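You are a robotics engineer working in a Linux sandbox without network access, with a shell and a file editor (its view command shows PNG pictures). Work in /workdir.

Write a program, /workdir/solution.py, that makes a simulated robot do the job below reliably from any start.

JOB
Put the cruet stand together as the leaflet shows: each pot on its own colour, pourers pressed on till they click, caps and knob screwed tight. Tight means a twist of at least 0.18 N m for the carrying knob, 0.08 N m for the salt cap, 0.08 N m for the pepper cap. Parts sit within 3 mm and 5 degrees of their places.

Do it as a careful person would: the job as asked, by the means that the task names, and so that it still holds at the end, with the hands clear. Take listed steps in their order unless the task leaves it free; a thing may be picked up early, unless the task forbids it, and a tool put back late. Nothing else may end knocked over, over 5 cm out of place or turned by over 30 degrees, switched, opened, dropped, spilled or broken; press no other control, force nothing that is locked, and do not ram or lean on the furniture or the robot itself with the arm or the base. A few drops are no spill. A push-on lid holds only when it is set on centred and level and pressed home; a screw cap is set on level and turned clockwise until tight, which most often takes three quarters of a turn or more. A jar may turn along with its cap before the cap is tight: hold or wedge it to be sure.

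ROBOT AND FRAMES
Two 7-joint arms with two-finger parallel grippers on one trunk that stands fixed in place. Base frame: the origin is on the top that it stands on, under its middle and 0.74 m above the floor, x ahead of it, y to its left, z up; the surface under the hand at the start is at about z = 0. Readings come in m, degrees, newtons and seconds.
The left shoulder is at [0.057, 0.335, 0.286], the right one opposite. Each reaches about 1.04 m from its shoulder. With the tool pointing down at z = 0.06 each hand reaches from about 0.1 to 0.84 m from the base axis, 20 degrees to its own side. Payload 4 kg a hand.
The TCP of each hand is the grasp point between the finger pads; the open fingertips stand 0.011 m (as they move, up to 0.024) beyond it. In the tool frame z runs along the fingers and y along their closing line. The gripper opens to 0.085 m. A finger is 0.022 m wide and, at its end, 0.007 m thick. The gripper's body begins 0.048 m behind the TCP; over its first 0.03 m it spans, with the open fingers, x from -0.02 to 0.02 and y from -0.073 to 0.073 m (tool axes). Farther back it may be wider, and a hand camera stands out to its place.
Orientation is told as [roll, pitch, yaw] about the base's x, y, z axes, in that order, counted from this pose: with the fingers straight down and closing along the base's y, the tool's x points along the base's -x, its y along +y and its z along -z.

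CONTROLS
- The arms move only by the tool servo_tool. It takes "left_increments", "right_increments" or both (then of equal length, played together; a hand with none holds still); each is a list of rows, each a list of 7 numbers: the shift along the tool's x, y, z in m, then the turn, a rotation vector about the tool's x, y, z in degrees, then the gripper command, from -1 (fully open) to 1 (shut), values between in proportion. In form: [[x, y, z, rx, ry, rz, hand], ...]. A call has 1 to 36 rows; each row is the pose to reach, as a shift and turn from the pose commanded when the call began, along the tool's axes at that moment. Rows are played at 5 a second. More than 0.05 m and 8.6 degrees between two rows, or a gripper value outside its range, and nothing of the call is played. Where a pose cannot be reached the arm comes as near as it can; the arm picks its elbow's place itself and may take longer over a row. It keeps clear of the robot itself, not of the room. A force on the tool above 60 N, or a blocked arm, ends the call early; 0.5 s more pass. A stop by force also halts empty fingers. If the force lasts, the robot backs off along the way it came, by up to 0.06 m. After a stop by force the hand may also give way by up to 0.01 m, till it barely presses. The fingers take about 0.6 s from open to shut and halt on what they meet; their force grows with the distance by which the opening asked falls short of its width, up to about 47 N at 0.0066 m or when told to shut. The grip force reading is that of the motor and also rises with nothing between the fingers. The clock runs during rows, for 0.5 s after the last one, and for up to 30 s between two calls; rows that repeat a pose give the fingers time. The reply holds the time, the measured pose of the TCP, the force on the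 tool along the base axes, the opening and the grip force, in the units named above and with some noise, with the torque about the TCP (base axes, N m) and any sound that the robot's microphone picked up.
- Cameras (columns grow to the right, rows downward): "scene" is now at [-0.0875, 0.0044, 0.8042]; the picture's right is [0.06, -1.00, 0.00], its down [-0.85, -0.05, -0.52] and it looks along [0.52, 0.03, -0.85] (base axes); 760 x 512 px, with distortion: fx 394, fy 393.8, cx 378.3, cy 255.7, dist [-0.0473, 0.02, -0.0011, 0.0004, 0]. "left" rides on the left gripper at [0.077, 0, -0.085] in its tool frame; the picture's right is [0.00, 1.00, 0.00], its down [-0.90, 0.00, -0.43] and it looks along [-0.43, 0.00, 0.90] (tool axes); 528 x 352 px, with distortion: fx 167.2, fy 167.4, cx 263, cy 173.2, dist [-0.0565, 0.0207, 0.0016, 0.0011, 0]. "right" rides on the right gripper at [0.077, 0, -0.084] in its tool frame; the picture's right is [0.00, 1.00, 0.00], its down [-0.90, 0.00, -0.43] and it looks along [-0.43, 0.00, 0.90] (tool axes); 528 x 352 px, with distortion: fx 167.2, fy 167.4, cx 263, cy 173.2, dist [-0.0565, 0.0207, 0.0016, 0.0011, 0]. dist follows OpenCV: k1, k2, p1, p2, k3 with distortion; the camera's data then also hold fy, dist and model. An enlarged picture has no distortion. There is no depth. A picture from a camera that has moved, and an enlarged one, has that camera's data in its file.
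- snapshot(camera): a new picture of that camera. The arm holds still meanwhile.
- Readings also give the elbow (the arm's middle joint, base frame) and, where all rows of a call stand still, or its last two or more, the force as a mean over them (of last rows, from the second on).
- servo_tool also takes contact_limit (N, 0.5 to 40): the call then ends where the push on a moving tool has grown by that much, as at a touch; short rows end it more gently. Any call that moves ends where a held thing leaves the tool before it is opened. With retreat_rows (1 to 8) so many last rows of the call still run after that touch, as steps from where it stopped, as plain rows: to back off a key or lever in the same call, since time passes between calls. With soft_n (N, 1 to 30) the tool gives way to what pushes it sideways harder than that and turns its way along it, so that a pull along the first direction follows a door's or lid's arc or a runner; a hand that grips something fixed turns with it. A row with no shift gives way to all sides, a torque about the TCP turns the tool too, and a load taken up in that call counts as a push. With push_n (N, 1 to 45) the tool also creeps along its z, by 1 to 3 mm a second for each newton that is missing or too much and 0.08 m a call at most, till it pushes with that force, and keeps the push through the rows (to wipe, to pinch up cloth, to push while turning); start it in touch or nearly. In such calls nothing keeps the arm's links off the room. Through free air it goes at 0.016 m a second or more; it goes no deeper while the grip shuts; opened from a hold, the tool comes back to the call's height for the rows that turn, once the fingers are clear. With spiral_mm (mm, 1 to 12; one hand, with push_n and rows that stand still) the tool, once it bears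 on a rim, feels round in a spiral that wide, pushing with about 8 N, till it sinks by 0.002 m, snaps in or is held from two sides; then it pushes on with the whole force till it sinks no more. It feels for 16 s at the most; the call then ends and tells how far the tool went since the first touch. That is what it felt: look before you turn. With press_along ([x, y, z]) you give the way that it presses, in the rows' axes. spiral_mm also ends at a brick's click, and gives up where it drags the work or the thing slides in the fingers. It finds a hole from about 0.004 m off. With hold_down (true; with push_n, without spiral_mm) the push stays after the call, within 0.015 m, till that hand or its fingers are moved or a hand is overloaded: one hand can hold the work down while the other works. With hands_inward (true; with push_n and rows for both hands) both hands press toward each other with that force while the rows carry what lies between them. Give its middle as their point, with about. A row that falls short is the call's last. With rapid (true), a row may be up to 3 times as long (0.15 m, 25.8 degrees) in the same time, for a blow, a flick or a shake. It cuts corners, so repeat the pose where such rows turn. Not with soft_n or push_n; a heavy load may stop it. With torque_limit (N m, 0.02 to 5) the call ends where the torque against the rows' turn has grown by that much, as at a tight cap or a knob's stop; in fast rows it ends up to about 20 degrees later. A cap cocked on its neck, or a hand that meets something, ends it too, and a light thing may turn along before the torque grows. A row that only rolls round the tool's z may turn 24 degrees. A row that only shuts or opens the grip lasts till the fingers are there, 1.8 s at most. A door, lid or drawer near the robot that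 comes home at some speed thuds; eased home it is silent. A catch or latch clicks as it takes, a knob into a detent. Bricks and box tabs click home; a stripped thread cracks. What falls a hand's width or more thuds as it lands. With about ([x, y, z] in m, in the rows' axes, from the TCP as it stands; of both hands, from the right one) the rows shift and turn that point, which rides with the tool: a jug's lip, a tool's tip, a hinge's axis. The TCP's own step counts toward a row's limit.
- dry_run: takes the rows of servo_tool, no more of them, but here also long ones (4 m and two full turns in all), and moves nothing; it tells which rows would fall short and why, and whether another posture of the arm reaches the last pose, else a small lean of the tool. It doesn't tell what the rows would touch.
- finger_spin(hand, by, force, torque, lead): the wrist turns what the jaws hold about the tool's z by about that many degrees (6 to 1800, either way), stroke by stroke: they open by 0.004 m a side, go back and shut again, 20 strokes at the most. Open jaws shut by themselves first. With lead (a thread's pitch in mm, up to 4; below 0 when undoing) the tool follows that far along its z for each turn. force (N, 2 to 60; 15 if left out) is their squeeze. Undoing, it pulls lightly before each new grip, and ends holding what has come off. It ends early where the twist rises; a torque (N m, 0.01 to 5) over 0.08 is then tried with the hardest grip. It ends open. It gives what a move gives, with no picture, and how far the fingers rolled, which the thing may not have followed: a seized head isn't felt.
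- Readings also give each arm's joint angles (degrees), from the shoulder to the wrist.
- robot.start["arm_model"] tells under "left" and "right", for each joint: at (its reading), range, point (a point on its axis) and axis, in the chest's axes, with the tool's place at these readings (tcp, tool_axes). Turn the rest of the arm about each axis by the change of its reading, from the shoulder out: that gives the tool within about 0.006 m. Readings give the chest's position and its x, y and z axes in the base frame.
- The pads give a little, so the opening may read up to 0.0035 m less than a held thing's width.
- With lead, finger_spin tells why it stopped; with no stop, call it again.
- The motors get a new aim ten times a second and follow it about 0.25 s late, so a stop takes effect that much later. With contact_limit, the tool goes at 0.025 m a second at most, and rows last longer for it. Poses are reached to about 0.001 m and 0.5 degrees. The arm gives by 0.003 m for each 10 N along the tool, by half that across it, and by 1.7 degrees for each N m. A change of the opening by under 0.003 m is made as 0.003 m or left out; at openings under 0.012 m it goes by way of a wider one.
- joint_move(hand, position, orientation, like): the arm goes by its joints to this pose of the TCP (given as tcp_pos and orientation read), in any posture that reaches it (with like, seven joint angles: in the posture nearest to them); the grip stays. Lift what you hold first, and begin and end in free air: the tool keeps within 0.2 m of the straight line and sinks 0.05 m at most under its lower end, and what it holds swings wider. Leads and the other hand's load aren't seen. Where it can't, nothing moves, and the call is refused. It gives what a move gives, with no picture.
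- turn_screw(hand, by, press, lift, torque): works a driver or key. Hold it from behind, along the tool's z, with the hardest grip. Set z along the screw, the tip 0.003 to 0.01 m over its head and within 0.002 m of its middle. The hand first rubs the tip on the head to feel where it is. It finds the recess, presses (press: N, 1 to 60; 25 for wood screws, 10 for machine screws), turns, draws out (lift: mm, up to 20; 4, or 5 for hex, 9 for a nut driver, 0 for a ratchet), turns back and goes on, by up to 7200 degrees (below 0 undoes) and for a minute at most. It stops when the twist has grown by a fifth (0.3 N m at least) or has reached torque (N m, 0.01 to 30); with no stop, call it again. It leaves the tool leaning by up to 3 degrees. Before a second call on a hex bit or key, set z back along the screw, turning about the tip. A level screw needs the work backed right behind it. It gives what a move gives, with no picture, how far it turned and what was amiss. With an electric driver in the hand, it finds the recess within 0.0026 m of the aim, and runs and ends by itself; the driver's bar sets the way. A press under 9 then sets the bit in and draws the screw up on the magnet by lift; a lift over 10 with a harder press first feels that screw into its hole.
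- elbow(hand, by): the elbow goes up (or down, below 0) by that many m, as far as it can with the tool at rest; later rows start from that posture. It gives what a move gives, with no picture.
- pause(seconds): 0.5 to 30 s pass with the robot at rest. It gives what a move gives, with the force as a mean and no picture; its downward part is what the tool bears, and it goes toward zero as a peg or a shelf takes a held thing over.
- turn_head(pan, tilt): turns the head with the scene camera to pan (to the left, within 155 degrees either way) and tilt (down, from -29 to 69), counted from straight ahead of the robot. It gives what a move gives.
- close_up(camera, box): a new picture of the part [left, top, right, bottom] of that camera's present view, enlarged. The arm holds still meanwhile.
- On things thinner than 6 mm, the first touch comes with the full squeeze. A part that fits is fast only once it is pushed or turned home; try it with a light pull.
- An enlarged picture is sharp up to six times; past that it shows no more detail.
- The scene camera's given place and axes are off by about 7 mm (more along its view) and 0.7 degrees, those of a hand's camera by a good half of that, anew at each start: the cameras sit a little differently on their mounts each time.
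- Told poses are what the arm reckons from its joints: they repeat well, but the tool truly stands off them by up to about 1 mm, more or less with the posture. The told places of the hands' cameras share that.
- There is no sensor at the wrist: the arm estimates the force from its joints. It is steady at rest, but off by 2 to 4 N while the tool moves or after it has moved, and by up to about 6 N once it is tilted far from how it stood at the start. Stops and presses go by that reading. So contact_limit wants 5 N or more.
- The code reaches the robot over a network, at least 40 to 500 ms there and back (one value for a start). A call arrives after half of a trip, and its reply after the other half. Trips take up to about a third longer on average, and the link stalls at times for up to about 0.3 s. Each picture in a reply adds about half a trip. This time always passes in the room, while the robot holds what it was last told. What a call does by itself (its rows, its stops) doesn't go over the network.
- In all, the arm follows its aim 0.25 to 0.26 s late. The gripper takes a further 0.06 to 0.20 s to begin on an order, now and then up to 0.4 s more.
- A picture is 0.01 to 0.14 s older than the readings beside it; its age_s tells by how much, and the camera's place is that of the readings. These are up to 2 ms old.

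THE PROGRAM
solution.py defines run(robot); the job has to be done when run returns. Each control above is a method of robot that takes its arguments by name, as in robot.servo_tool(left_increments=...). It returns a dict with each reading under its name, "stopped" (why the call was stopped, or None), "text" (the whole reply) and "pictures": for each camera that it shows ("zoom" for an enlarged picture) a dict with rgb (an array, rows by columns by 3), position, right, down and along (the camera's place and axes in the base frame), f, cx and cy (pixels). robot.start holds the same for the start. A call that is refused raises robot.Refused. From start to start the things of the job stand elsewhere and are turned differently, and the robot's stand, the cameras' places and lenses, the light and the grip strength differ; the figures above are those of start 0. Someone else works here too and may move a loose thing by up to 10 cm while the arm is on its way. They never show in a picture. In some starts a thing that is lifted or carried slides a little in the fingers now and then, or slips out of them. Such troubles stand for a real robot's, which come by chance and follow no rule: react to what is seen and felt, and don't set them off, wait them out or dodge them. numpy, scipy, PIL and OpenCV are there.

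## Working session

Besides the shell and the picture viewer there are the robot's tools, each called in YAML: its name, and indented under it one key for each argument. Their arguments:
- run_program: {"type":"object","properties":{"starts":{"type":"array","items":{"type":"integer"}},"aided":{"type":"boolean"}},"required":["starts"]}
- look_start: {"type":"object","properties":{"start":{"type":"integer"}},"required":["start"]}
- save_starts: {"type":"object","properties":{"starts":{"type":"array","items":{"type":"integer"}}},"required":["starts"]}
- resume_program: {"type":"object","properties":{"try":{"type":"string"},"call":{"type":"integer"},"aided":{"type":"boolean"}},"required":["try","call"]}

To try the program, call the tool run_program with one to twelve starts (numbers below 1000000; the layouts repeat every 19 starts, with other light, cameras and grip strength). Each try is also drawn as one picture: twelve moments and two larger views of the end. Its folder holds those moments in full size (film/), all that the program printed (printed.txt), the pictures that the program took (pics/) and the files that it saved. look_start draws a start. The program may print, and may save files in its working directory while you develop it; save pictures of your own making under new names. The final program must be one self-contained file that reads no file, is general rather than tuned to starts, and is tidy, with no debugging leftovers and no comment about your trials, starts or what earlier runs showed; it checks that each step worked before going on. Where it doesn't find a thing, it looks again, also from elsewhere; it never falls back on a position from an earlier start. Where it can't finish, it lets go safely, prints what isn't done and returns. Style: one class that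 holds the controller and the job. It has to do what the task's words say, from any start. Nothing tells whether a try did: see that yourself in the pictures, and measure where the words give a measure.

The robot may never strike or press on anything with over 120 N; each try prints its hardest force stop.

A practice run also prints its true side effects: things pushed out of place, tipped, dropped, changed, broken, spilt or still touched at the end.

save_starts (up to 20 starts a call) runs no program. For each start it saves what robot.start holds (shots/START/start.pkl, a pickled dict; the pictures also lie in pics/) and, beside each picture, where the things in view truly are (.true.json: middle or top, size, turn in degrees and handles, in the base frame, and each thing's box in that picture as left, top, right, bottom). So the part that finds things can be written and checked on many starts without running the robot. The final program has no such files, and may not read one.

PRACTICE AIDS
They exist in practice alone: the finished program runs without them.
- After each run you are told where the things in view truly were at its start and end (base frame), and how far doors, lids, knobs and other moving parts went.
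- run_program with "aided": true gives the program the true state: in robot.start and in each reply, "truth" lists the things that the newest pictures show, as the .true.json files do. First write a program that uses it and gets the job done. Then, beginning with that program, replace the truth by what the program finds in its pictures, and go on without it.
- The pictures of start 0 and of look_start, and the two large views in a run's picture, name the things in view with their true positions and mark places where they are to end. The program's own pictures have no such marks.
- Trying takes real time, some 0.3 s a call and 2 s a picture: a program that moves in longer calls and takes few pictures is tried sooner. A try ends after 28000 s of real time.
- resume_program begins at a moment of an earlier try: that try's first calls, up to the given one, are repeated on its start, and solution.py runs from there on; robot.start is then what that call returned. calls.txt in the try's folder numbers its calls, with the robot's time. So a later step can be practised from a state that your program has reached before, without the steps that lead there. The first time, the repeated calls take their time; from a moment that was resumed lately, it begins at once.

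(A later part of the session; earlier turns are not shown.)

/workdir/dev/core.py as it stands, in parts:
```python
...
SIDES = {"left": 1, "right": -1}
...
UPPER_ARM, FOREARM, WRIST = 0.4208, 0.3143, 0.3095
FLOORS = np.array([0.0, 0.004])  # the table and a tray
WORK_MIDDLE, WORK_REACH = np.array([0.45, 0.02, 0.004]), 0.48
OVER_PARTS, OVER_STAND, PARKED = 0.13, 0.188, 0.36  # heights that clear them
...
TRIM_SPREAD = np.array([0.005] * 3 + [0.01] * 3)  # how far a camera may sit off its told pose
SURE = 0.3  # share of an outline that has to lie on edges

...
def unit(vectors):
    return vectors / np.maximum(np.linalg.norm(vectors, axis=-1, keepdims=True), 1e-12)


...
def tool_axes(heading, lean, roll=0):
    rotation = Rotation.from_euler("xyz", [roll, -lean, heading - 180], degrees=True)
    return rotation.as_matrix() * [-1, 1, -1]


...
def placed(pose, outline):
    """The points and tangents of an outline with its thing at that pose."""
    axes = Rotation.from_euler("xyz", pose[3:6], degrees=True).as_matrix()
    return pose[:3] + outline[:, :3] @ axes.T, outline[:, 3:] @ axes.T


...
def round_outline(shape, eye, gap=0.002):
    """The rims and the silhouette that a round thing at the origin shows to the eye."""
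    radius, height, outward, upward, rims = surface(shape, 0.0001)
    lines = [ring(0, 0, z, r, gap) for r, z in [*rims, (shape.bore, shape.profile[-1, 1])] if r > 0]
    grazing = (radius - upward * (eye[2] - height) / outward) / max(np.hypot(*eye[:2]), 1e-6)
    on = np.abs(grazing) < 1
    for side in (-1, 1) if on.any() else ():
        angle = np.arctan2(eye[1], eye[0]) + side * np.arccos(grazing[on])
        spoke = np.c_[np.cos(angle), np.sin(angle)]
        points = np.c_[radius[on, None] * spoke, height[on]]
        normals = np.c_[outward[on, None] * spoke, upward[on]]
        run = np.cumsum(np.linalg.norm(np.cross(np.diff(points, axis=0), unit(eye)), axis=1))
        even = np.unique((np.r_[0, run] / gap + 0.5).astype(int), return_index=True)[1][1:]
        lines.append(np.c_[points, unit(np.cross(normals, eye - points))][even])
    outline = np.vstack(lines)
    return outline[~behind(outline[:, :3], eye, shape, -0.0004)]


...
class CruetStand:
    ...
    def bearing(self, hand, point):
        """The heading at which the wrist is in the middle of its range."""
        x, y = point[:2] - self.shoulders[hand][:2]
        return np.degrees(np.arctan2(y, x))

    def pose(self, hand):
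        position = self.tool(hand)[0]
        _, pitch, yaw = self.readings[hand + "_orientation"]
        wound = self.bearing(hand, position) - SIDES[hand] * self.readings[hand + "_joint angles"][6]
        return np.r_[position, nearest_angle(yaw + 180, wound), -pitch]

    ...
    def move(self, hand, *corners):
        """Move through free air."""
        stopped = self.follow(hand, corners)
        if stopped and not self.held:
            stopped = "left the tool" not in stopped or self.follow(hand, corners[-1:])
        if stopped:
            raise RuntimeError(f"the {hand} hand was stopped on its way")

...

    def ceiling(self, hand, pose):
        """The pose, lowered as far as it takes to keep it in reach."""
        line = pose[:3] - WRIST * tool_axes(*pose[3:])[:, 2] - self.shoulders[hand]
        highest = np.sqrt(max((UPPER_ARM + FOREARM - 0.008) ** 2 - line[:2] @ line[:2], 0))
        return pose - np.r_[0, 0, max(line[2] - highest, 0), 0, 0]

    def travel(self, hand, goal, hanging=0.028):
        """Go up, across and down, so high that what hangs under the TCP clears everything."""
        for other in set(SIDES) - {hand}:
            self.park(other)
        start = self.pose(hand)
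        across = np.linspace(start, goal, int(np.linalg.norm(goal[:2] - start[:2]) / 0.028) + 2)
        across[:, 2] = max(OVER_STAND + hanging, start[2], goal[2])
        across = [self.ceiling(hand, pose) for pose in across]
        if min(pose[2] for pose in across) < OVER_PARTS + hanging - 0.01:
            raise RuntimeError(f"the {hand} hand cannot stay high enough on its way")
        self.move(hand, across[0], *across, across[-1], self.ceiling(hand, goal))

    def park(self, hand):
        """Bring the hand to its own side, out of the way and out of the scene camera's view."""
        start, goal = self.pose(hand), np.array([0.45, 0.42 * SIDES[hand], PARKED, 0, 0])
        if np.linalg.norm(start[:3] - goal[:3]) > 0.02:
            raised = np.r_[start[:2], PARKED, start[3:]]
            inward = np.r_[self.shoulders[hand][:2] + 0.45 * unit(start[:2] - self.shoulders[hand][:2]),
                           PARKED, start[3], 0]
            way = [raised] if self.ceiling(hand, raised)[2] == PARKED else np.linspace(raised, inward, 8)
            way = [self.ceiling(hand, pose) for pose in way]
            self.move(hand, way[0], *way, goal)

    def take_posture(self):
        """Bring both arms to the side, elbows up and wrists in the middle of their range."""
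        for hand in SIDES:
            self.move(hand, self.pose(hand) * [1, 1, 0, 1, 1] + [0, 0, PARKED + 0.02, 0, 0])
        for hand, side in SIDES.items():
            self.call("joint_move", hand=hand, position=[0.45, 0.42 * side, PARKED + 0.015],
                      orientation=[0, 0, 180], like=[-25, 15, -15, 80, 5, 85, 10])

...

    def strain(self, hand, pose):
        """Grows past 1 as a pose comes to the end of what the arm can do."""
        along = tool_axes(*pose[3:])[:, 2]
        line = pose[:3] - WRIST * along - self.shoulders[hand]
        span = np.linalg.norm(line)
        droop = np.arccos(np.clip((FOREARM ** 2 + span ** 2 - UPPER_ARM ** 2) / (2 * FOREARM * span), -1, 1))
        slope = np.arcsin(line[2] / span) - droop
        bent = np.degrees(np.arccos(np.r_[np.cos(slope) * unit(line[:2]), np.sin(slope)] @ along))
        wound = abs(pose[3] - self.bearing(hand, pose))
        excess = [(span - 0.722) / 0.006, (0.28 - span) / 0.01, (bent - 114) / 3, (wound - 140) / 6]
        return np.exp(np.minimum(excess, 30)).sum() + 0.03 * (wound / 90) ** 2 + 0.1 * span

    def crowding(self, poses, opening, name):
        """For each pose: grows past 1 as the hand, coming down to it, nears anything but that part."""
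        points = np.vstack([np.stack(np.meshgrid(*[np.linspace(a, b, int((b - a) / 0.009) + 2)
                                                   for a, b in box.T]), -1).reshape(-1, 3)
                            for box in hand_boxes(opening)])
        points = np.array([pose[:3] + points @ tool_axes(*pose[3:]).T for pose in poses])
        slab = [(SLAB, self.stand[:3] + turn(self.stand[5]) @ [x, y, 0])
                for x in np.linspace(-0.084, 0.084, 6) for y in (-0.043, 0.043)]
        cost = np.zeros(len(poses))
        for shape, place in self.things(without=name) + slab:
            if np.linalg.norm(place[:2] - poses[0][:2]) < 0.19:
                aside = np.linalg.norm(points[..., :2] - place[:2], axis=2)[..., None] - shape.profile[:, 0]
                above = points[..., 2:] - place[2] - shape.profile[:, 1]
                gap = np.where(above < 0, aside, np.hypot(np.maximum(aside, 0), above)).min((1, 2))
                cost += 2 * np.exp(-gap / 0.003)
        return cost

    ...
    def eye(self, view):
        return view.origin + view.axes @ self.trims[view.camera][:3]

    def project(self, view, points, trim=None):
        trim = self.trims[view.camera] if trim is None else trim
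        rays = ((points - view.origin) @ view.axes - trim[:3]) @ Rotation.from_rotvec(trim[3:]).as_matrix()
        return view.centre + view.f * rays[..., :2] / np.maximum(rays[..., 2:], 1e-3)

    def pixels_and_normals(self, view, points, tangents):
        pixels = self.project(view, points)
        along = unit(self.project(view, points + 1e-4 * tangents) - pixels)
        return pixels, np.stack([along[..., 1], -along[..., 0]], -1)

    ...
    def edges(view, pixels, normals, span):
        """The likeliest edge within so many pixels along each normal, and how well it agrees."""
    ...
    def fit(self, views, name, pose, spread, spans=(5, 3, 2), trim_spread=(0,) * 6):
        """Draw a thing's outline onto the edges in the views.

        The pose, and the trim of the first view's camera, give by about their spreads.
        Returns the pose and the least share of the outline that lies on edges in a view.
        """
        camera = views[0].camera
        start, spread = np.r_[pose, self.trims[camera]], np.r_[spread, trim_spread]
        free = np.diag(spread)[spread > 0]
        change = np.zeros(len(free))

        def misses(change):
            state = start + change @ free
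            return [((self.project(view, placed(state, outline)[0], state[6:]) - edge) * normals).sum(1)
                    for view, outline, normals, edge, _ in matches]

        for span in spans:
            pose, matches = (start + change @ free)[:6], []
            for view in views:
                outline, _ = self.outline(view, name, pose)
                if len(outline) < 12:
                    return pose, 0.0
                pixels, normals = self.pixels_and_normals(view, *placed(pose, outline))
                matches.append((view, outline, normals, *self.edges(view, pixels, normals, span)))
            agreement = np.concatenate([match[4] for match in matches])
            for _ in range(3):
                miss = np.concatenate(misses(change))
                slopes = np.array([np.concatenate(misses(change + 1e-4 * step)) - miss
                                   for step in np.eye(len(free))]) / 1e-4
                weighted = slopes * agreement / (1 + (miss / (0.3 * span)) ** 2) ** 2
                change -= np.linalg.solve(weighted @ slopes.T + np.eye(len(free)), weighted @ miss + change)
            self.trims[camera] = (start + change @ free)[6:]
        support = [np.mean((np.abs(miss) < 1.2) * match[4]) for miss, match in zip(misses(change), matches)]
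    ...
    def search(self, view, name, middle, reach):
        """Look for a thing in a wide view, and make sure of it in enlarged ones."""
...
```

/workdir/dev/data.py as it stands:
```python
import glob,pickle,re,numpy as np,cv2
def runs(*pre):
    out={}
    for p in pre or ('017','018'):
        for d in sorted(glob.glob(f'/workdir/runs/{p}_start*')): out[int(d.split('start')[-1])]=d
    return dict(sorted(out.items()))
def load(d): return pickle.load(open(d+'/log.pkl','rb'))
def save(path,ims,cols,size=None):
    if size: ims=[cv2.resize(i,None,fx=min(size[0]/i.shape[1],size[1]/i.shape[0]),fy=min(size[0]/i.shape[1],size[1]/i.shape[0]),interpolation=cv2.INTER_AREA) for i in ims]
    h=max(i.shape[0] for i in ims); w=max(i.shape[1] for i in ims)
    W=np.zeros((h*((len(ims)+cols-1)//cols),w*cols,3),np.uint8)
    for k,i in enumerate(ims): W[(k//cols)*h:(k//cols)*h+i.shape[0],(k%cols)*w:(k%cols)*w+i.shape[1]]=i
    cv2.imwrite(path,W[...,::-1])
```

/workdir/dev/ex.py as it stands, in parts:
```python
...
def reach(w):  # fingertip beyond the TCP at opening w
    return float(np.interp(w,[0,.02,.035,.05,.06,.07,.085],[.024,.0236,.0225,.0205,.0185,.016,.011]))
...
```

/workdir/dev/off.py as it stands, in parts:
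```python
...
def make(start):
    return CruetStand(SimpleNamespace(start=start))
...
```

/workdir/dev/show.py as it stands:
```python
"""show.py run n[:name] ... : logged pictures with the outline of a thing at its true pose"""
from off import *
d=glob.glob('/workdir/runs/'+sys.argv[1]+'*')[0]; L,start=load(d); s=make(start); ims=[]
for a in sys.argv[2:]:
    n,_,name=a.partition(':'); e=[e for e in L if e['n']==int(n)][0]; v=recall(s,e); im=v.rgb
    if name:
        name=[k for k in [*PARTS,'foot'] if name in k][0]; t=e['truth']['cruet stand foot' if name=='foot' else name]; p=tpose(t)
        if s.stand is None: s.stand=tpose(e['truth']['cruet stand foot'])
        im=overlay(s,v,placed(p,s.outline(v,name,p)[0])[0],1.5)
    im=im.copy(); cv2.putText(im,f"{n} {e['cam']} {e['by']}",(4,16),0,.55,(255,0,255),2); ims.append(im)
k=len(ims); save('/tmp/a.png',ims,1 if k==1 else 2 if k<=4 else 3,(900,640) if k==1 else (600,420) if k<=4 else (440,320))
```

View /tmp/a.png

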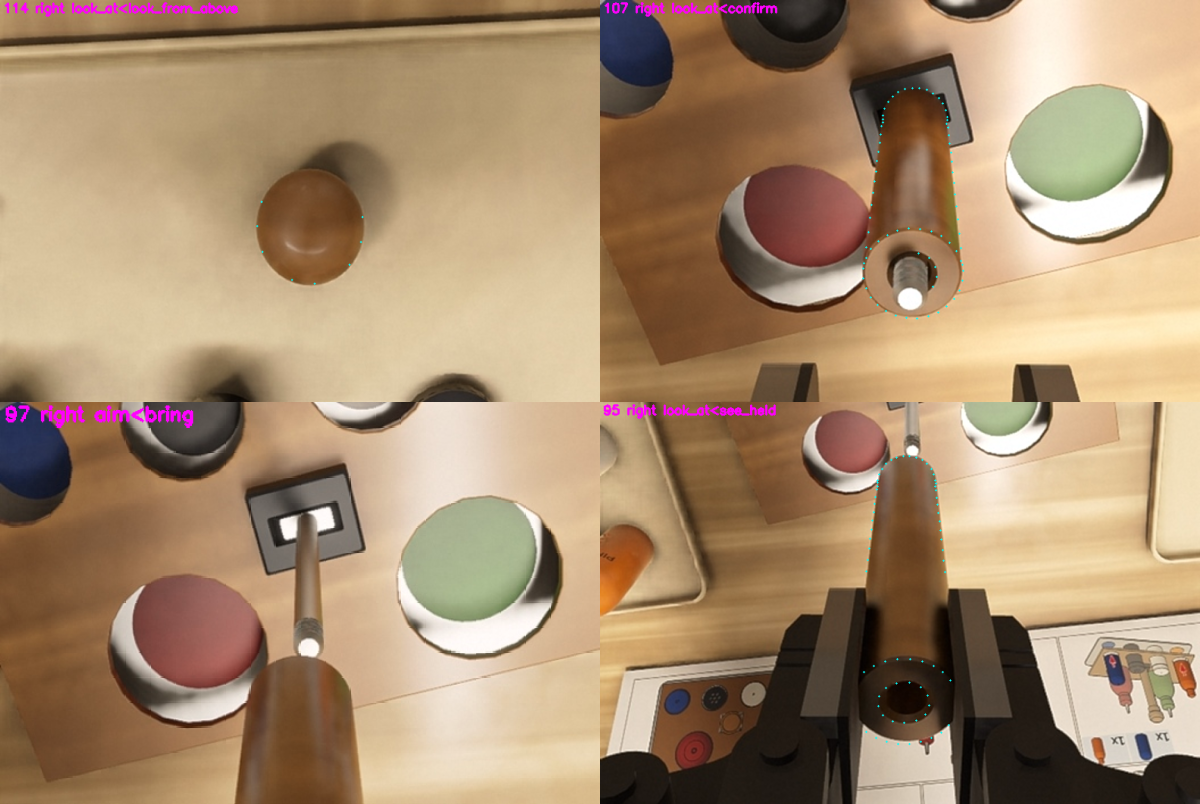

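```bash
cd /workdir/dev && python3 - <<'E'
s=open('core.py').read()
def rep(a,b,new):
    global s
    i=s.index(a); j=s.index(b,i); s=s[:i]+new+s[j:]
def sub(a,b):
    global s
    assert s.count(a)==1,(s.count(a),a); s=s.replace(a,b)
rep("    on = np.abs(grazing) < 1\n","    outline = np.vstack(lines)",'''    swing = np.arccos(grazing.clip(-1, 1))
    on = (np.abs(grazing[1:]) < 1) | (np.diff(swing) != 0)
    on &= np.hypot(np.diff(outward), np.diff(upward)) < 0.3
    run = np.r_[0, np.cumsum(on * np.hypot(radius[1:] * np.diff(swing), 0.0001 * np.hypot(*unit(eye)[:2])))]
    radius, height, outward, upward, swing = (np.interp(np.arange(gap / 2, run[-1], gap), run, values)
                                              for values in (radius, height, outward, upward, swing))
    for side in (-1, 1):
        angle = np.arctan2(eye[1], eye[0]) + side * swing
        spoke = np.c_[np.cos(angle), np.sin(angle)]
        points, normals = np.c_[radius[:, None] * spoke, height], np.c_[outward[:, None] * spoke, upward]
        lines.append(np.c_[points, unit(np.cross(normals, eye - points))])
''')
sub('''            return [((self.project(view, placed(state, outline)[0], state[6:]) - edge) * normals).sum(1)
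                    for view, outline, normals, edge, _ in matches]
''','''            return [((self.project(view, placed(state, outline)[0], state[6:]) - edge) * normals).sum(1)
                    for view, outline, normals, edge, _ in matches]
''')
sub('''                pixels, normals = self.pixels_and_normals(view, *placed(pose, outline))
                matches.append((view, outline, normals, *self.edges(view, pixels, normals, span)))
''','''                points, tangents = placed(pose, outline)
                pixels, normals = self.pixels_and_normals(view, points, tangents)
                dot = max(FINEST * view.f / np.linalg.norm(points.mean(0) - view.origin), 1)
                matches.append((view, outline, normals / dot, *self.edges(view, pixels, normals, span * dot)))
''')
sub('''        The pose, and the trim of the first view's camera, give by about their spreads.
''','''        The pose, and the trim of the first view's camera, give by about their spreads.
        Spans tell, round by round, over how many pixels (or FINEST, if more) edges are sought.
''')
sub('''SURE = 0.3  #''','''FINEST = 0.0003  # how true to its outline a part is
SURE = 0.3  #''')
rep("    def ceiling(self","    def take_posture",'''    def ceiling(self, hand, pose):
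        """The pose, lowered as far as it takes to keep it in reach."""
        for drop in np.arange(0, 0.2, 0.003):
            lowered = pose - [0, 0, drop, 0, 0]
            span, bent = self.stretch(hand, lowered)
            if span < LONGEST + 0.005 and bent < MOST_BENT:
                return lowered
        raise RuntimeError(f"the {hand} hand does not reach there")

    def cross(self, hand, goal, hanging):
        """Go up, across and down, so high that what hangs under the TCP clears everything."""
        start = self.pose(hand)
        across = np.linspace(start, goal, int(np.linalg.norm(goal[:2] - start[:2]) / 0.028) + 2)
        across[:, 2] = np.linspace(*np.maximum([start[2], goal[2]], OVER_STAND + hanging), len(across))
        across = [self.ceiling(hand, pose) for pose in across]
        if min(pose[2] for pose in across) < OVER_PARTS + hanging - 0.01:
            raise RuntimeError(f"the {hand} hand cannot stay high enough on its way")
        self.move(hand, *across, self.ceiling(hand, goal))

    def park(self, hand):
        """Bring the hand to its own side, out of the way and out of the scene camera's view."""
        goal = np.array([0.45, 0.42 * SIDES[hand], PARKED, 0, 0])
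        if np.linalg.norm(self.pose(hand)[:3] - goal[:3]) > 0.02:
            self.cross(hand, goal, 0.028)

    def travel(self, hand, goal, hanging=0.028):
        for other in set(SIDES) - {hand}:
            self.park(other)
        self.cross(hand, goal, hanging)

''')
rep("    def strain(self","    def crowding",'''    def stretch(self, hand, pose):
        """How far the wrist is from the shoulder at that pose, and how much it is bent."""
        along = tool_axes(*pose[3:])[:, 2]
        line = pose[:3] - WRIST * along - self.shoulders[hand]
        span = np.linalg.norm(line)
        droop = np.arccos(np.clip((FOREARM ** 2 + span ** 2 - UPPER_ARM ** 2) / (2 * FOREARM * span), -1, 1))
        slope = np.arcsin(line[2] / span) - droop
        return span, np.degrees(np.arccos(np.r_[np.cos(slope) * unit(line[:2]), np.sin(slope)] @ along))

    def strain(self, hand, pose):
        """Grows past 1 as a pose comes to the end of what the arm can do."""
        span, bent = self.stretch(hand, pose)
        wound = abs(pose[3] - self.bearing(hand, pose))
        excess = [(span - LONGEST) / 0.006, (0.28 - span) / 0.01, (bent - MOST_BENT) / 3, (wound - 140) / 6]
        return np.exp(np.minimum(excess, 30)).sum() + 0.03 * (wound / 90) ** 2 + 0.1 * span

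''')
sub('''FLOORS =''','''LONGEST, MOST_BENT = 0.722, 114  # from shoulder to wrist, and degrees at the wrist
FLOORS =''')
open('core.py','w').write(s)
E
python3 show.py 020_start0 114:knob 121:knob; cat > t8.py <<'E'
from off import *
import re
d='/workdir/runs/020_start3'; L,start=load(d); s=make(start)
for l in open(d+'/dev.txt'):
    m=re.search(r'servo (.) .*?\[(.*?)\] \[(.*?)\].*J67 \[(.*?),',l)
    if m:
        h='left' if m[1]=='l' else 'right'; p=np.r_[np.array(eval(m[2]))/1e3,eval(m[3])]; sp,b=s.stretch(h,p)
        if float(m[4])>95: print(m[1],p[2:].round(2),round(sp,3),round(b),m[4])
E
python3 t8.py | sort -u | head -20
```

```text
l [   0.27 -130.6    20.  ] 0.654 89 98.5
r [ 0.11 87.9  27.9 ] 0.661 90 97.2
r [ 0.19 87.9  27.8 ] 0.661 97 104.5
r [ 0.2 87.9 27.8] 0.663 98 104.5
r [ 0.2 87.9 27.8] 0.665 98 105.3
r [ 0.22 87.9  27.8 ] 0.669 101 107.2
r [ 0.22 87.9  27.9 ] 0.686 104 109.6
r [ 0.3 87.9 27.9] 0.716 120 117.7
r [ 0.31 87.7  27.4 ] 0.718 120 117.4
r [ 0.31 88.1  27.3 ] 0.718 121 117.6
r [ 0.32 87.9  27.3 ] 0.719 121 117.2
r [ 0.33 88.2  26.3 ] 0.72 122 117.1
r [ 0.33 88.2  26.3 ] 0.721 122 117.4
```

run_program:
  starts: [3,0]
  aided: true

```text
start 3: the program ran to its end; ended at 1699 s after 627 calls; force stops 0; side effects: none; picture: runs/021_start3/film.png
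truly, at the start (base frame, m): cruet stand foot middle [0.492, -0.03, 0.079], turned 88.0 degrees; holder plate middle [0.437, -0.29, 0.012], turned 90.0 degrees; handle sleeve middle [0.4, 0.3, 0.054], turned 90.0 degrees; oil cruet middle [0.553, -0.352, 0.059], turned 90.0 degrees; vinegar cruet middle [0.553, -0.228, 0.059], turned 90.0 degrees; salt shaker middle [0.47, 0.16, 0.034], turned 90.0 degrees; pepper shaker middle [0.47, 0.23, 0.034], turned 90.0 degrees; piri-piri bottle middle [0.4, 0.16, 0.047], turned 90.0 degrees; toothpick pot middle [0.4, 0.23, 0.041], turned 90.0 degrees; carrying knob middle [0.51, 0.314, 0.019], turned 113.0 degrees; oil pourer middle [0.613, -0.318, 0.023], turned 90.0 degrees; vinegar pourer middle [0.613, -0.262, 0.023], turned 90.0 degrees; salt cap middle [0.545, 0.16, 0.011], turned 90.0 degrees; pepper cap middle [0.529, 0.223, 0.011], turned 91.0 degrees; shaker tray middle [0.505, 0.23, 0.013], turned 90.0 degrees; cruet stand leaflet middle [0.186, 0.003, 0.133], turned 96.0 degrees
truly, at the end (base frame, m): cruet stand foot middle [0.484, -0.03, 0.079], turned 92.0 degrees; holder plate middle [0.484, -0.03, 0.038], turned 92.0 degrees; handle sleeve middle [0.484, -0.031, 0.096], turned 63.0 degrees; oil cruet middle [0.454, -0.076, 0.061], turned 139.0 degrees; vinegar cruet middle [0.452, 0.017, 0.061], turned -176.0 degrees; salt shaker middle [0.522, -0.055, 0.036], turned 32.0 degrees; pepper shaker middle [0.52, -0.002, 0.036], turned 166.0 degrees; piri-piri bottle middle [0.523, -0.109, 0.049], turned 62.0 degrees; toothpick pot middle [0.517, 0.05, 0.043], turned 171.0 degrees; carrying knob middle [0.484, -0.03, 0.161], turned 56.0 degrees; oil pourer middle [0.454, -0.076, 0.125], turned 82.0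 degrees; vinegar pourer middle [0.452, 0.017, 0.125], turned -177.0 degrees; salt cap middle [0.522, -0.055, 0.065], turned -2.0 degrees; pepper cap middle [0.52, -0.002, 0.065], turned 176.0 degrees; cruet tray middle [0.505, -0.29, 0.006], turned 90.0 degrees; shaker tray middle [0.505, 0.23, 0.013], turned 90.0 degrees
['the right hand cannot stay high enough on its way: trying again', 'the salt cap is not where it was: trying again', 'the right hand cannot stay high enough on its way: trying again', 'the cruet stand is complete']

start 0: the program ran to its end; ended at 1427 s after 659 calls; force stops 0; side effects: none; picture: runs/021_start0/film.png
truly, at the start (base frame, m): cruet stand foot middle [0.444, -0.025, 0.079], turned 144.0 degrees; holder plate middle [0.585, -0.249, 0.012], turned 135.0 degrees; handle sleeve middle [0.131, 0.137, 0.054], turned 138.0 degrees; oil cruet middle [0.711, -0.211, 0.059], turned 135.0 degrees; vinegar cruet middle [0.623, -0.123, 0.059], turned 135.0 degrees; salt shaker middle [0.282, 0.096, 0.034], turned 138.0 degrees; pepper shaker middle [0.23, 0.143, 0.034], turned 138.0 degrees; piri-piri bottle middle [0.236, 0.044, 0.047], turned 138.0 degrees; toothpick pot middle [0.184, 0.091, 0.041], turned 138.0 degrees; carrying knob middle [0.202, 0.211, 0.019], turned -134.0 degrees; oil pourer middle [0.729, -0.145, 0.023], turned 135.0 degrees; vinegar pourer middle [0.689, -0.105, 0.023], turned 135.0 degrees; salt cap middle [0.359, 0.173, 0.011], turned -104.0 degrees; pepper cap middle [0.28, 0.199, 0.011], turned 138.0 degrees; cruet stand leaflet middle [0.23, -0.218, 0.133], turned 137.0 degrees; cruet tray middle [0.633, -0.201, 0.006], turned 135.0 degrees
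truly, at the end (base frame, m): cruet stand foot middle [0.444, -0.026, 0.079], turned 145.0 degrees; holder plate middle [0.444, -0.026, 0.038], turned 145.0 degrees; handle sleeve middle [0.443, -0.026, 0.096], turned 109.0 degrees; oil cruet middle [0.464, -0.077, 0.061], turned -147.0 degrees; vinegar cruet middle [0.39, -0.025, 0.061], turned 133.0 degrees; salt shaker middle [0.487, -0.011, 0.036], turned 153.0 degrees; pepper shaker middle [0.442, 0.02, 0.036], turned 54.0 degrees; piri-piri bottle middle [0.53, -0.041, 0.049], turned -176.0 degrees; toothpick pot middle [0.399, 0.049, 0.043], turned -176.0 degrees; carrying knob middle [0.444, -0.026, 0.161], turned 175.0 degrees; oil pourer middle [0.464, -0.077, 0.125], turned -129.0 degrees; vinegar pourer middle [0.39, -0.025, 0.125], turned 125.0 degrees; salt cap middle [0.487, -0.011, 0.066], turned 29.0 degrees; pepper cap middle [0.442, 0.02, 0.065], turned 101.0 degrees; cruet stand leaflet middle [0.23, -0.218, 0.133], turned 137.0 degrees
['the toothpick pot is not seen on its seat: trying again', 'the toothpick pot is not to be seen: trying again', 'the toothpick pot is not to be seen: trying again', 'the toothpick pot is not to be seen: trying again', 'giving up: the toothpick pot is not to be seen', 'not done: toothpick pot']
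```

```bash
cd /workdir/runs; cat > ../dev/sum.py <<'E'
"""sum.py run [pattern]: condensed log, one line per part"""
import sys,glob,re
for d in sorted(glob.glob('/workdir/runs/'+sys.argv[1]+'*')):
    print('##',d.split('/')[-1]); out=[]; last=None
    for l in open(d+'/dev.txt'):
        w=l.split(); 
        if len(w)<3: continue
        if '== mount' in l: out.append('\n%s@%s:'%(' '.join(w[4:]),w[0])); last=None
        elif w[2]=='plan':
            p='%s%s/%s'%(w[-3][0],w[-2],w[-1])
            if last!=p: out.append(p)
            last=p
        elif w[2]=='fit' and w[3]!='calibrate':
            m=re.search(r'sup (\S+).*err \[(.*?), (.*?)\]',l); k={'pick':'p','see_held':'h','track_stand':'t','aim':'a','confirm':'c'}.get(w[3],w[3])
            if m and k!='h': out.append('%s%s(%.1f)'%(k,m[1][1:],(float(m[2])**2+float(m[3])**2)**.5))
        elif w[2]=='held':
            m=re.search(r'seen-hold (\[.*?\]) lean (\S+) sup (\S+)',l); v=eval(m[1]); out.append('h%s[%.0f,%.0f,%.0f/%.0f]'%(m[3][1:],*v,float(m[2])))
        elif w[2]=='twist': out.append('%.0f'%(float(w[3])*100))
        elif w[2]=='!!': out.append('!!'+' '.join(w[3:]))
        elif w[2]=='.':
            if 'spiral' in l: out.append('SPIRAL')
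            if 'heard' in l: out.append(re.search(r"heard: ([^']*)",l)[1][:20].upper())
            if 'left the tool' in l: out.append('LEFT')
            if w[3]=='finge': out.append('spin')
    print(*out)
E
python3 ../dev/sum.py 021
```

```text
## 021_start0

holder plate@55: r28/-45 p.77(0.7) p.50(0.3) h.80[-1,-0,-0/0] h.78[-1,1,-0/0] t.78(0.1) t.77(0.9) c.79(1.0) 
handle sleeve@79: r0/81 p.79(0.6) p.79(0.4) h.70[-1,-0,1/0] h.64[-1,-1,2/0] t.78(0.6) a.75(0.9) t.80(0.7) c.81(0.7) 
carrying knob@103: r0/75 r0/80 p.65(0.5) p.64(1.2) h.64[-0,-0,0/-0] h.72[-1,-0,0/-1] t.77(0.5) a.80(0.7) spin spin spin spin spin t.74(0.4) c.69(0.9) 
oil cruet@133: r0/11 p.68(1.0) p.64(1.3) h.62[0,0,-0/-0] h.74[0,0,-1/-0] t.73(0.8) h.55[1,-1,-1/-0] t.72(0.7) t.70(0.9) c.62(0.4) 
vinegar cruet@160: r0/21 p.68(1.1) p.68(1.1) h.71[-0,1,-0/-0] h.47[0,-0,-1/-0] t.79(0.4) h.64[0,0,-1/-0] t.73(0.5) t.78(0.5) c.68(0.9) 
oil pourer@187: r0/-4 p.69(0.1) p.75(0.0) h.59[1,0,-0/2] h.62[-2,-0,2/2] t.72(0.8) h.61[1,-0,-0/1] t.70(0.8) a.53(0.7) SNAP LEFT t.73(0.7) c.80(0.2) 
vinegar pourer@223: r0/20 p.71(0.4) p.73(0.4) h.59[0,-0,-0/2] h.66[-2,0,2/-2] t.79(0.6) h.62[0,-0,-0/1] t.77(0.7) a.55(0.8) SNAP t.76(0.6) c.33(0.7) 
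salt shaker@257: l20/-17 l20/-12 p.70(0.6) p.64(0.4) h.57[-1,-0,-0/-1] h.70[-1,-0,-0/-1] t.77(0.4) h.71[-1,0,0/-1] t.81(1.0) t.74(0.8) c.53(0.8) 
pepper shaker@287: r20/70 p.52(0.1) p.51(0.5) h.55[-0,-0,-1/-0] h.60[-2,0,-0/-1] t.75(1.0) h.64[-2,-0,-0/-1] t.75(0.7) t.82(0.9) c.58(0.5) 
salt cap@316: l20/-28 p.47(0.4) p.53(0.9) h.56[-1,-0,-0/-1] h.75[0,-0,-2/1] t.71(0.5) h.74[0,-0,-2/1] t.83(1.0) a.42(0.9) t.71(0.8) -11 -5 -16 5 13 t.85(0.4) c.91(0.7) 
pepper cap@396: r20/22 r20/23 p.54(0.3) p.71(1.4) h.42[-1,-0,-0/-2] h.63[0,0,-1/-1] t.80(0.8) h.68[1,0,-2/1] t.74(0.3) a.42(0.2) t.75(0.9) 5 6 -28 1 4 4 7 24 t.71(0.9) c.59(0.4) 
piri-piri bottle@493: l0/-58 p.56(0.3) p.53(0.5) h.57[-0,-0,-2/-1] h.52[-0,0,-1/-0] t.86(0.4) h.53[-0,0,-1/0] t.84(0.6) t.82(0.4) c.49(1.0) 
toothpick pot@523: r0/74 p.49(0.6) p.74(1.0) h.68[-0,-0,1/0] h.79[1,0,-2/-1] t.86(0.1) h.57[-1,0,2/1] t.81(0.3) SPIRAL SPIRAL h.74[-1,0,0/-1] t.88(0.2) h.54[-1,0,1/-0] t.83(0.1) SPIRAL SPIRAL h.75[-1,0,0/-1] t.70(3.3) h.48[-2,0,4/2] t.60(4.1) SPIRAL t.76(3.1) c.13(3.2) t.73(3.5) c.10(4.0) t.67(4.6) c.19(4.9) !!trouble toothpick pot the toothpick pot is not seen on its seat 
toothpick pot@594: !!trouble toothpick pot the toothpick pot is not to be seen 
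toothpick pot@610: !!trouble toothpick pot the toothpick pot is not to be seen 
toothpick pot@626: !!trouble toothpick pot the toothpick pot is not to be seen 
toothpick pot@642: !!trouble toothpick pot the toothpick pot is not to be seen
## 021_start3

holder plate@56: r28/90 p.76(0.9) p.82(1.2) h.75[0,-1,-1/0] h.79[0,-0,-1/-0] t.85(0.7) t.74(1.4) c.73(1.5) 
handle sleeve@82: l0/-6 p.81(0.8) p.82(0.8) h.76[-1,1,2/0] h.57[-0,0,0/-0] t.76(1.1) a.75(1.7) t.77(0.9) c.80(1.0) 
carrying knob@108: l0/7 p.64(0.5) p.68(1.6) h.75[-1,-0,-0/-0] h.77[-1,0,-0/-1] t.71(0.8) a.83(0.9) spin spin spin spin spin t.82(0.9) c.67(0.3) 
oil cruet@138: r0/-2 p.60(0.2) p.60(0.2) h.61[-1,0,-0/-0] h.48[-1,0,-0/-0] t.76(1.4) h.60[-3,0,-0/-1] t.68(1.2) t.73(1.2) c.66(0.6) 
vinegar cruet@166: r0/12 p.68(0.2) p.68(0.3) h.60[-0,0,-0/-0] h.59[0,0,-0/0] t.83(0.8) h.62[0,-0,-0/-0] t.84(0.9) t.86(0.9) c.28(1.1) t.74(1.2) c.30(1.1) 
oil pourer@198: r0/47 p.62(0.2) p.61(0.2) h.47[-1,-0,2/2] h.60[-2,1,3/2] t.72(1.4) h.62[-1,0,2/2] t.69(1.0) a.56(0.4) SNAP t.68(0.6) c.71(0.3) 
vinegar pourer@233: r0/7 r0/8 p.63(0.2) p.68(0.5) h.54[-2,1,2/2] h.52[-1,-0,0/1] t.88(0.4) h.58[-4,-0,4/0] t.86(0.1) a.26(1.2) SNAP LEFT t.87(0.1) c.74(0.5) 
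salt shaker@267: r20/-34 p.61(0.7) p.51(1.3) h.63[-2,1,0/-2] h.68[-2,1,0/-1] t.79(0.9) h.71[-1,1,0/-1] t.77(0.9) t.76(0.8) c.49(0.6) 
pepper shaker@295: l20/-14 p.58(0.9) p.59(1.0) h.62[-1,-0,-0/-1] h.62[-2,-1,0/-1] t.81(2.1) h.64[-2,-0,-0/-2] t.83(1.9) t.83(1.7) c.61(1.7) 
salt cap@322: r20/-59 !!trouble salt cap the right hand cannot stay high enough on its way 
salt cap@326: r20/166 p.06(66.2) p.07(66.2) !!trouble salt cap the salt cap is not where it was 
salt cap@334: l15/55 r20/-84 !!trouble salt cap the right hand cannot stay high enough on its way 
salt cap@348: l15/41 p.74(1.4) p.76(2.5) h.90[1,-1,-2/1] h.83[1,0,-2/1] t.77(1.6) h.91[1,0,-2/1] t.70(1.6) a.31(0.9) t.71(1.1) 8 -3 0 20 -4 -15 20 t.83(0.6) c.61(1.0) 
pepper cap@439: l20/-13 p.43(1.0) p.43(1.4) h.56[-0,-0,-1/0] h.74[0,-0,-2/1] t.83(1.7) h.54[-2,-0,1/-5] t.78(1.8) a.42(1.7) SPIRAL t.76(1.3) -3 -24 1 -7 -4 12 t.84(1.2) c.58(1.5) 
piri-piri bottle@527: l0/-42 l0/-37 p.51(1.0) p.54(1.0) h.55[0,0,-1/-0] h.56[1,1,-2/-1] t.90(0.9) h.63[0,0,0/1] t.65(0.8) t.90(0.6) c.50(1.3) 
toothpick pot@554: l0/-17 p.68(0.8) p.77(1.3) h.73[-1,0,1/0] h.63[0,-1,-2/-1] t.77(0.6) h.70[-1,-1,1/0] t.80(1.0) SPIRAL SPIRAL h.68[-0,-0,0/-0] t.81(1.6) h.66[-1,-1,1/0] t.80(1.7) SPIRAL SPIRAL h.68[-1,-1,0/-1] t.68(3.1) h.68[-1,-1,2/1] t.63(3.7) SPIRAL SPIRAL t.61(7.7) c.12(7.6) t.30(6.7) t.52(1.3) t.31(82.1) t.37(52.7) t.28(52.6) t.31(81.9) c.61(0.9)
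```

View /workdir/runs/021_start3/film.png

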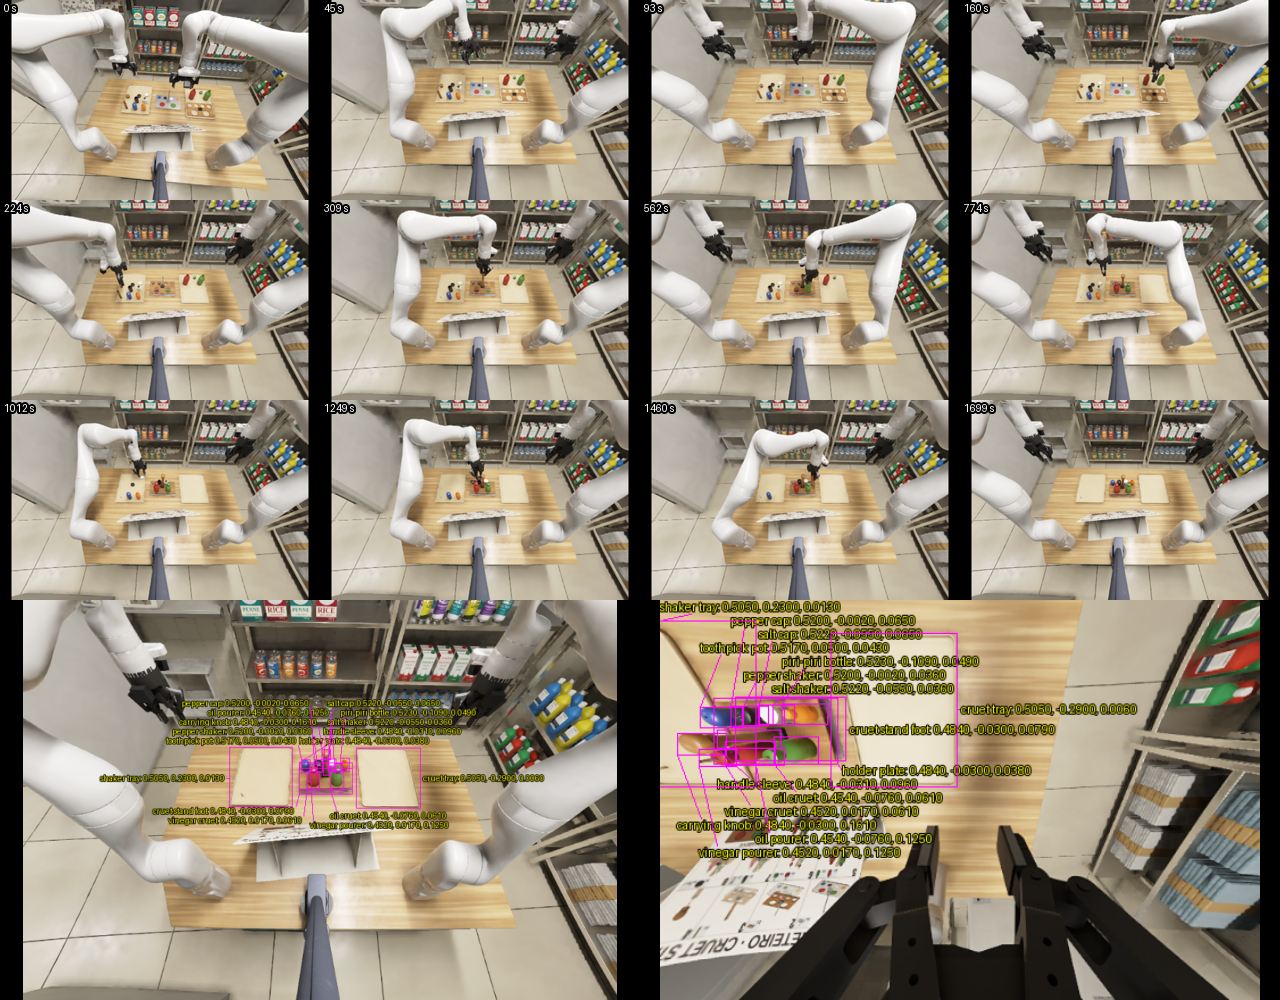

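```bash
cd /workdir/runs && grep -A45 '== mount tooth' 021_start0/dev.txt | head -46 | tail -28 | grep ' \. ' | cut -c1-260; echo; awk '$1>=343 && $1<=394' 021_start0/dev.txt | grep -v fit | cut -c1-150 | tail -32
```

```text
539 1167   . servo r 2  [402.6, 48.8, 246.2] [118.6, -0.8] F [-0.4, 0.0, -1.1] Tz 0.23 w 0.0331 J67 [73.2, 62.8] 
540 1172   . servo r 22 {'contact_limit': 8} [403.0, 48.4, 159.4] [118.7, -1.0] F [-0.6, 0.5, -0.7] Tz 0.06 w 0.0331 J67 [58.8, 61.6] 
541 1175   . servo r 11 {'contact_limit': 8} [402.2, 49.1, 120.5] [118.1, -1.2] F [-1.2, -1.1, -1.6] Tz 0.3 w 0.0331 J67 [53.6, 60.5] 
544 1176   . servo r 4 {'contact_limit': 8} [402.6, 47.8, 109.5] [118.2, -1.2] F [0.3, 0.9, -2.9] Tz 0.41 w 0.0331 J67 [51.9, 60.4] 
545 1177   . servo r 3 {'contact_limit': 8} [402.7, 48.1, 103.5] [118.2, -1.2] F [-0.4, 0.8, -2.5] Tz 0.33 w 0.0331 J67 [51.2, 60.2] 
546 1178   . servo r 3 {'contact_limit': 8} [401.8, 48.0, 98.9] [118.5, -0.9] F [-1.0, -0.3, -1.6] Tz 0.06 w 0.0331 J67 [51.0, 60.1] 
547 1181   . servo r 10 {'contact_limit': 6} [402.2, 48.1, 70.7] [118.5, -1.0] F [-0.7, -0.5, -1.1] Tz 0.27 w 0.0331 J67 [46.7, 59.3] ['TOUCH']
548 1182   . servo r 3 {'contact_limit': 6} [402.2, 48.2, 70.7] [118.5, -1.0] F [-1.0, -0.4, -1.2] Tz 0.3 w 0.0331 J67 [46.7, 59.3] ['TOUCH']
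549 1192   . servo r 8 {'push_n': 10, 'spiral_mm': 3} [400.8, 50.3, 70.7] [118.9, -0.2] F [-0.6, 0.2, -1.3] Tz 0.1 w 0.0331 J67 [47.2, 58.4] ['the right tool went since the first touch: [-0.0014, 0.0019, 0.0]', 'stopped in row 8 (right hand): it sank and bears
550 1193   . servo r 3 {'contact_limit': 8} [400.8, 50.3, 70.7] [118.9, -0.2] F [-0.4, 1.2, -1.0] Tz 0.1 w 0.0331 J67 [47.2, 58.4] ['TOUCH']
551 1210   . servo r 8 {'push_n': 10, 'spiral_mm': 3} [402.4, 47.4, 70.9] [121.6, -2.1] F [-2.1, 1.8, 5.7] Tz 0.17 w 0.0331 J67 [46.3, 61.9] ['the right tool went since the first touch: [0.0014, -0.003, 0.0001]']
552 1211   . servo r 3 {'contact_limit': 8} [402.4, 47.7, 70.9] [120.9, -1.9] F [-0.4, 0.5, -1.5] Tz 0.31 w 0.0331 J67 [46.2, 61.0] ['TOUCH']
553 1214   . servo r 9  [401.9, 48.2, 249.3] [118.6, -1.0] F [1.3, 1.0, -1.4] Tz 0.14 w 0.0331 J67 [73.4, 62.1] 
556 1215   . servo r 2  [403.3, 48.1, 246.2] [118.1, -1.0] F [0.7, 0.4, -1.5] Tz 0.21 w 0.0331 J67 [73.0, 61.7] 
557 1220   . servo r 22 {'contact_limit': 8} [403.0, 47.5, 159.4] [118.6, -1.5] F [-0.9, 0.1, -2.4] Tz 0.05 w 0.0331 J67 [59.1, 60.4] 
558 1223   . servo r 11 {'contact_limit': 8} [402.9, 48.5, 121.1] [118.1, -1.0] F [1.1, 0.3, -0.8] Tz 0.11 w 0.0331 J67 [54.2, 58.6] 

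367 836   . servo l 13 {'push_n': 20} [492.4, -13.1, 85.0] [-9.0, 20.0] F [-3.4, 1.7, 22.1] Tz -0.1 w 0.0339 J67 [83.8, -24.0] 
367 836  twist -0.051
368 837   . servo l 2  [490.6, -11.5, 73.0] [-9.0, 19.8] F [1.1, -2.3, 0.7] Tz -0.23 w 0.0397 J67 [81.7, -23.9] 
369 840   . servo l 11  [490.2, -7.7, 95.2] [61.3, 19.8] F [1.2, -2.2, -1.2] Tz -0.01 w 0.0397 J67 [55.7, -69.8] 
370 841   . servo l 2  [489.1, -7.7, 85.2] [61.2, 19.8] F [1.4, -0.5, -0.3] Tz 0.03 w 0.0397 J67 [54.5, -69.2] 
371 842   . servo l 2  [488.9, -7.3, 85.2] [61.0, 19.9] F [1.7, -0.9, -0.3] Tz -0.14 w 0.0331 J67 [53.6, -68.6] 
372 845   . servo l 13 {'push_n': 20} [492.4, -12.3, 84.2] [-9.1, 19.9] F [-1.8, 0.9, 19.4] Tz -0.26 w 0.0331 J67 [83.4, -24.1] 
373 846   . servo l 2  [490.5, -11.6, 71.7] [-8.8, 20.0] F [1.9, -1.4, 0.9] Tz -0.12 w 0.04 J67 [82.2, -24.3] 
374 849   . servo l 11  [489.4, -7.3, 95.2] [61.2, 20.0] F [1.1, -1.3, -0.9] Tz -0.15 w 0.04 J67 [55.2, -69.7] 
375 850   . servo l 2  [489.4, -7.5, 83.6] [61.1, 20.0] F [1.1, -0.2, -1.2] Tz -0.13 w 0.04 J67 [53.9, -69.0] 
376 851   . servo l 2  [489.4, -7.6, 84.1] [61.1, 20.0] F [1.8, 0.2, 0.2] Tz -0.14 w 0.0336 J67 [53.9, -69.0] 
377 854   . servo l 13 {'push_n': 20} [492.3, -12.3, 83.5] [-8.7, 20.0] F [-0.3, 0.9, 19.2] Tz -0.1 w 0.0336 J67 [83.5, -24.6] 
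377 854  twist -0.162
378 856   . servo l 2  [490.3, -10.8, 70.8] [-8.9, 20.3] F [1.4, -1.3, 0.2] Tz -0.21 w 0.0403 J67 [82.4, -24.4] 
379 859   . servo l 11  [489.3, -8.5, 95.2] [61.3, 20.0] F [2.1, -1.3, -0.6] Tz -0.18 w 0.0403 J67 [55.4, -70.3] 
380 860   . servo l 2  [489.1, -7.0, 83.8] [61.2, 20.0] F [1.5, -1.6, 0.0] Tz -0.2 w 0.0403 J67 [54.1, -69.3] 
381 860   . servo l 2  [488.7, -6.9, 84.0] [61.1, 19.8] F [1.3, -1.7, 0.7] Tz -0.11 w 0.0339 J67 [53.5, -69.2] 
382 864   . servo l 13 {'push_n': 20} [493.2, -12.0, 83.2] [-9.0, 19.9] F [-1.2, 1.0, 19.2] Tz -0.07 w 0.0339 J67 [83.3, -24.4] 
383 865   . servo l 2  [491.7, -11.8, 71.0] [-8.8, 20.1] F [2.5, -0.7, 1.7] Tz -0.03 w 0.0397 J67 [82.4, -24.7] 
384 868   . servo l 11  [489.2, -7.6, 94.4] [61.4, 20.0] F [-0.1, 0.1, -1.3] Tz -0.04 w 0.0397 J67 [55.0, -70.2] 
385 869   . servo l 2  [488.4, -6.4, 84.2] [60.7, 20.0] F [2.4, -1.1, -0.7] Tz -0.02 w 0.0397 J67 [53.8, -69.0] 
386 870   . servo l 2  [488.5, -6.5, 84.4] [60.7, 20.0] F [2.3, -0.7, -0.3] Tz 0.05 w 0.0331 J67 [53.8, -69.0] 
387 873   . servo l 13 {'push_n': 20} [492.3, -11.7, 83.9] [-8.8, 20.2] F [-4.2, 3.0, 20.6] Tz -0.13 w 0.0331 J67 [83.7, -24.7] 
387 873  twist 0.053
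388 874   . servo l 2  [491.4, -11.7, 71.6] [-8.6, 20.0] F [0.1, -0.6, -0.4] Tz -0.12 w 0.04 J67 [82.4, -25.0] 
389 877   . servo l 11  [488.9, -7.8, 94.4] [61.4, 20.1] F [2.1, -0.9, -0.3] Tz -0.02 w 0.04 J67 [55.1, -70.4] 
390 878   . servo l 2  [488.8, -7.0, 83.6] [61.1, 19.8] F [1.4, -0.7, -1.1] Tz -0.09 w 0.04 J67 [53.3, -69.5] 
391 879   . servo l 2  [489.8, -7.3, 84.1] [61.0, 19.8] F [2.4, 0.4, -0.2] Tz -0.05 w 0.0336 J67 [53.3, -69.5] 
392 882   . servo l 13 {'push_n': 20} [492.2, -11.9, 83.3] [-8.9, 20.0] F [-1.5, 0.5, 21.0] Tz -0.08 w 0.0336 J67 [83.4, -24.8] 
393 883   . servo l 2  [490.8, -11.2, 70.6] [-9.3, 20.4] F [2.2, -1.5, 0.5] Tz -0.2 w 0.0403 J67 [82.7, -24.5] 
393 883  twist 0.126
394 885   . servo l 6  [490.8, -11.3, 216.5] [-9.3, 20.4] F [1.4, -1.4, -0.8] Tz -0.07 w 0.0403 J67 [101.9, -26.8] 
```

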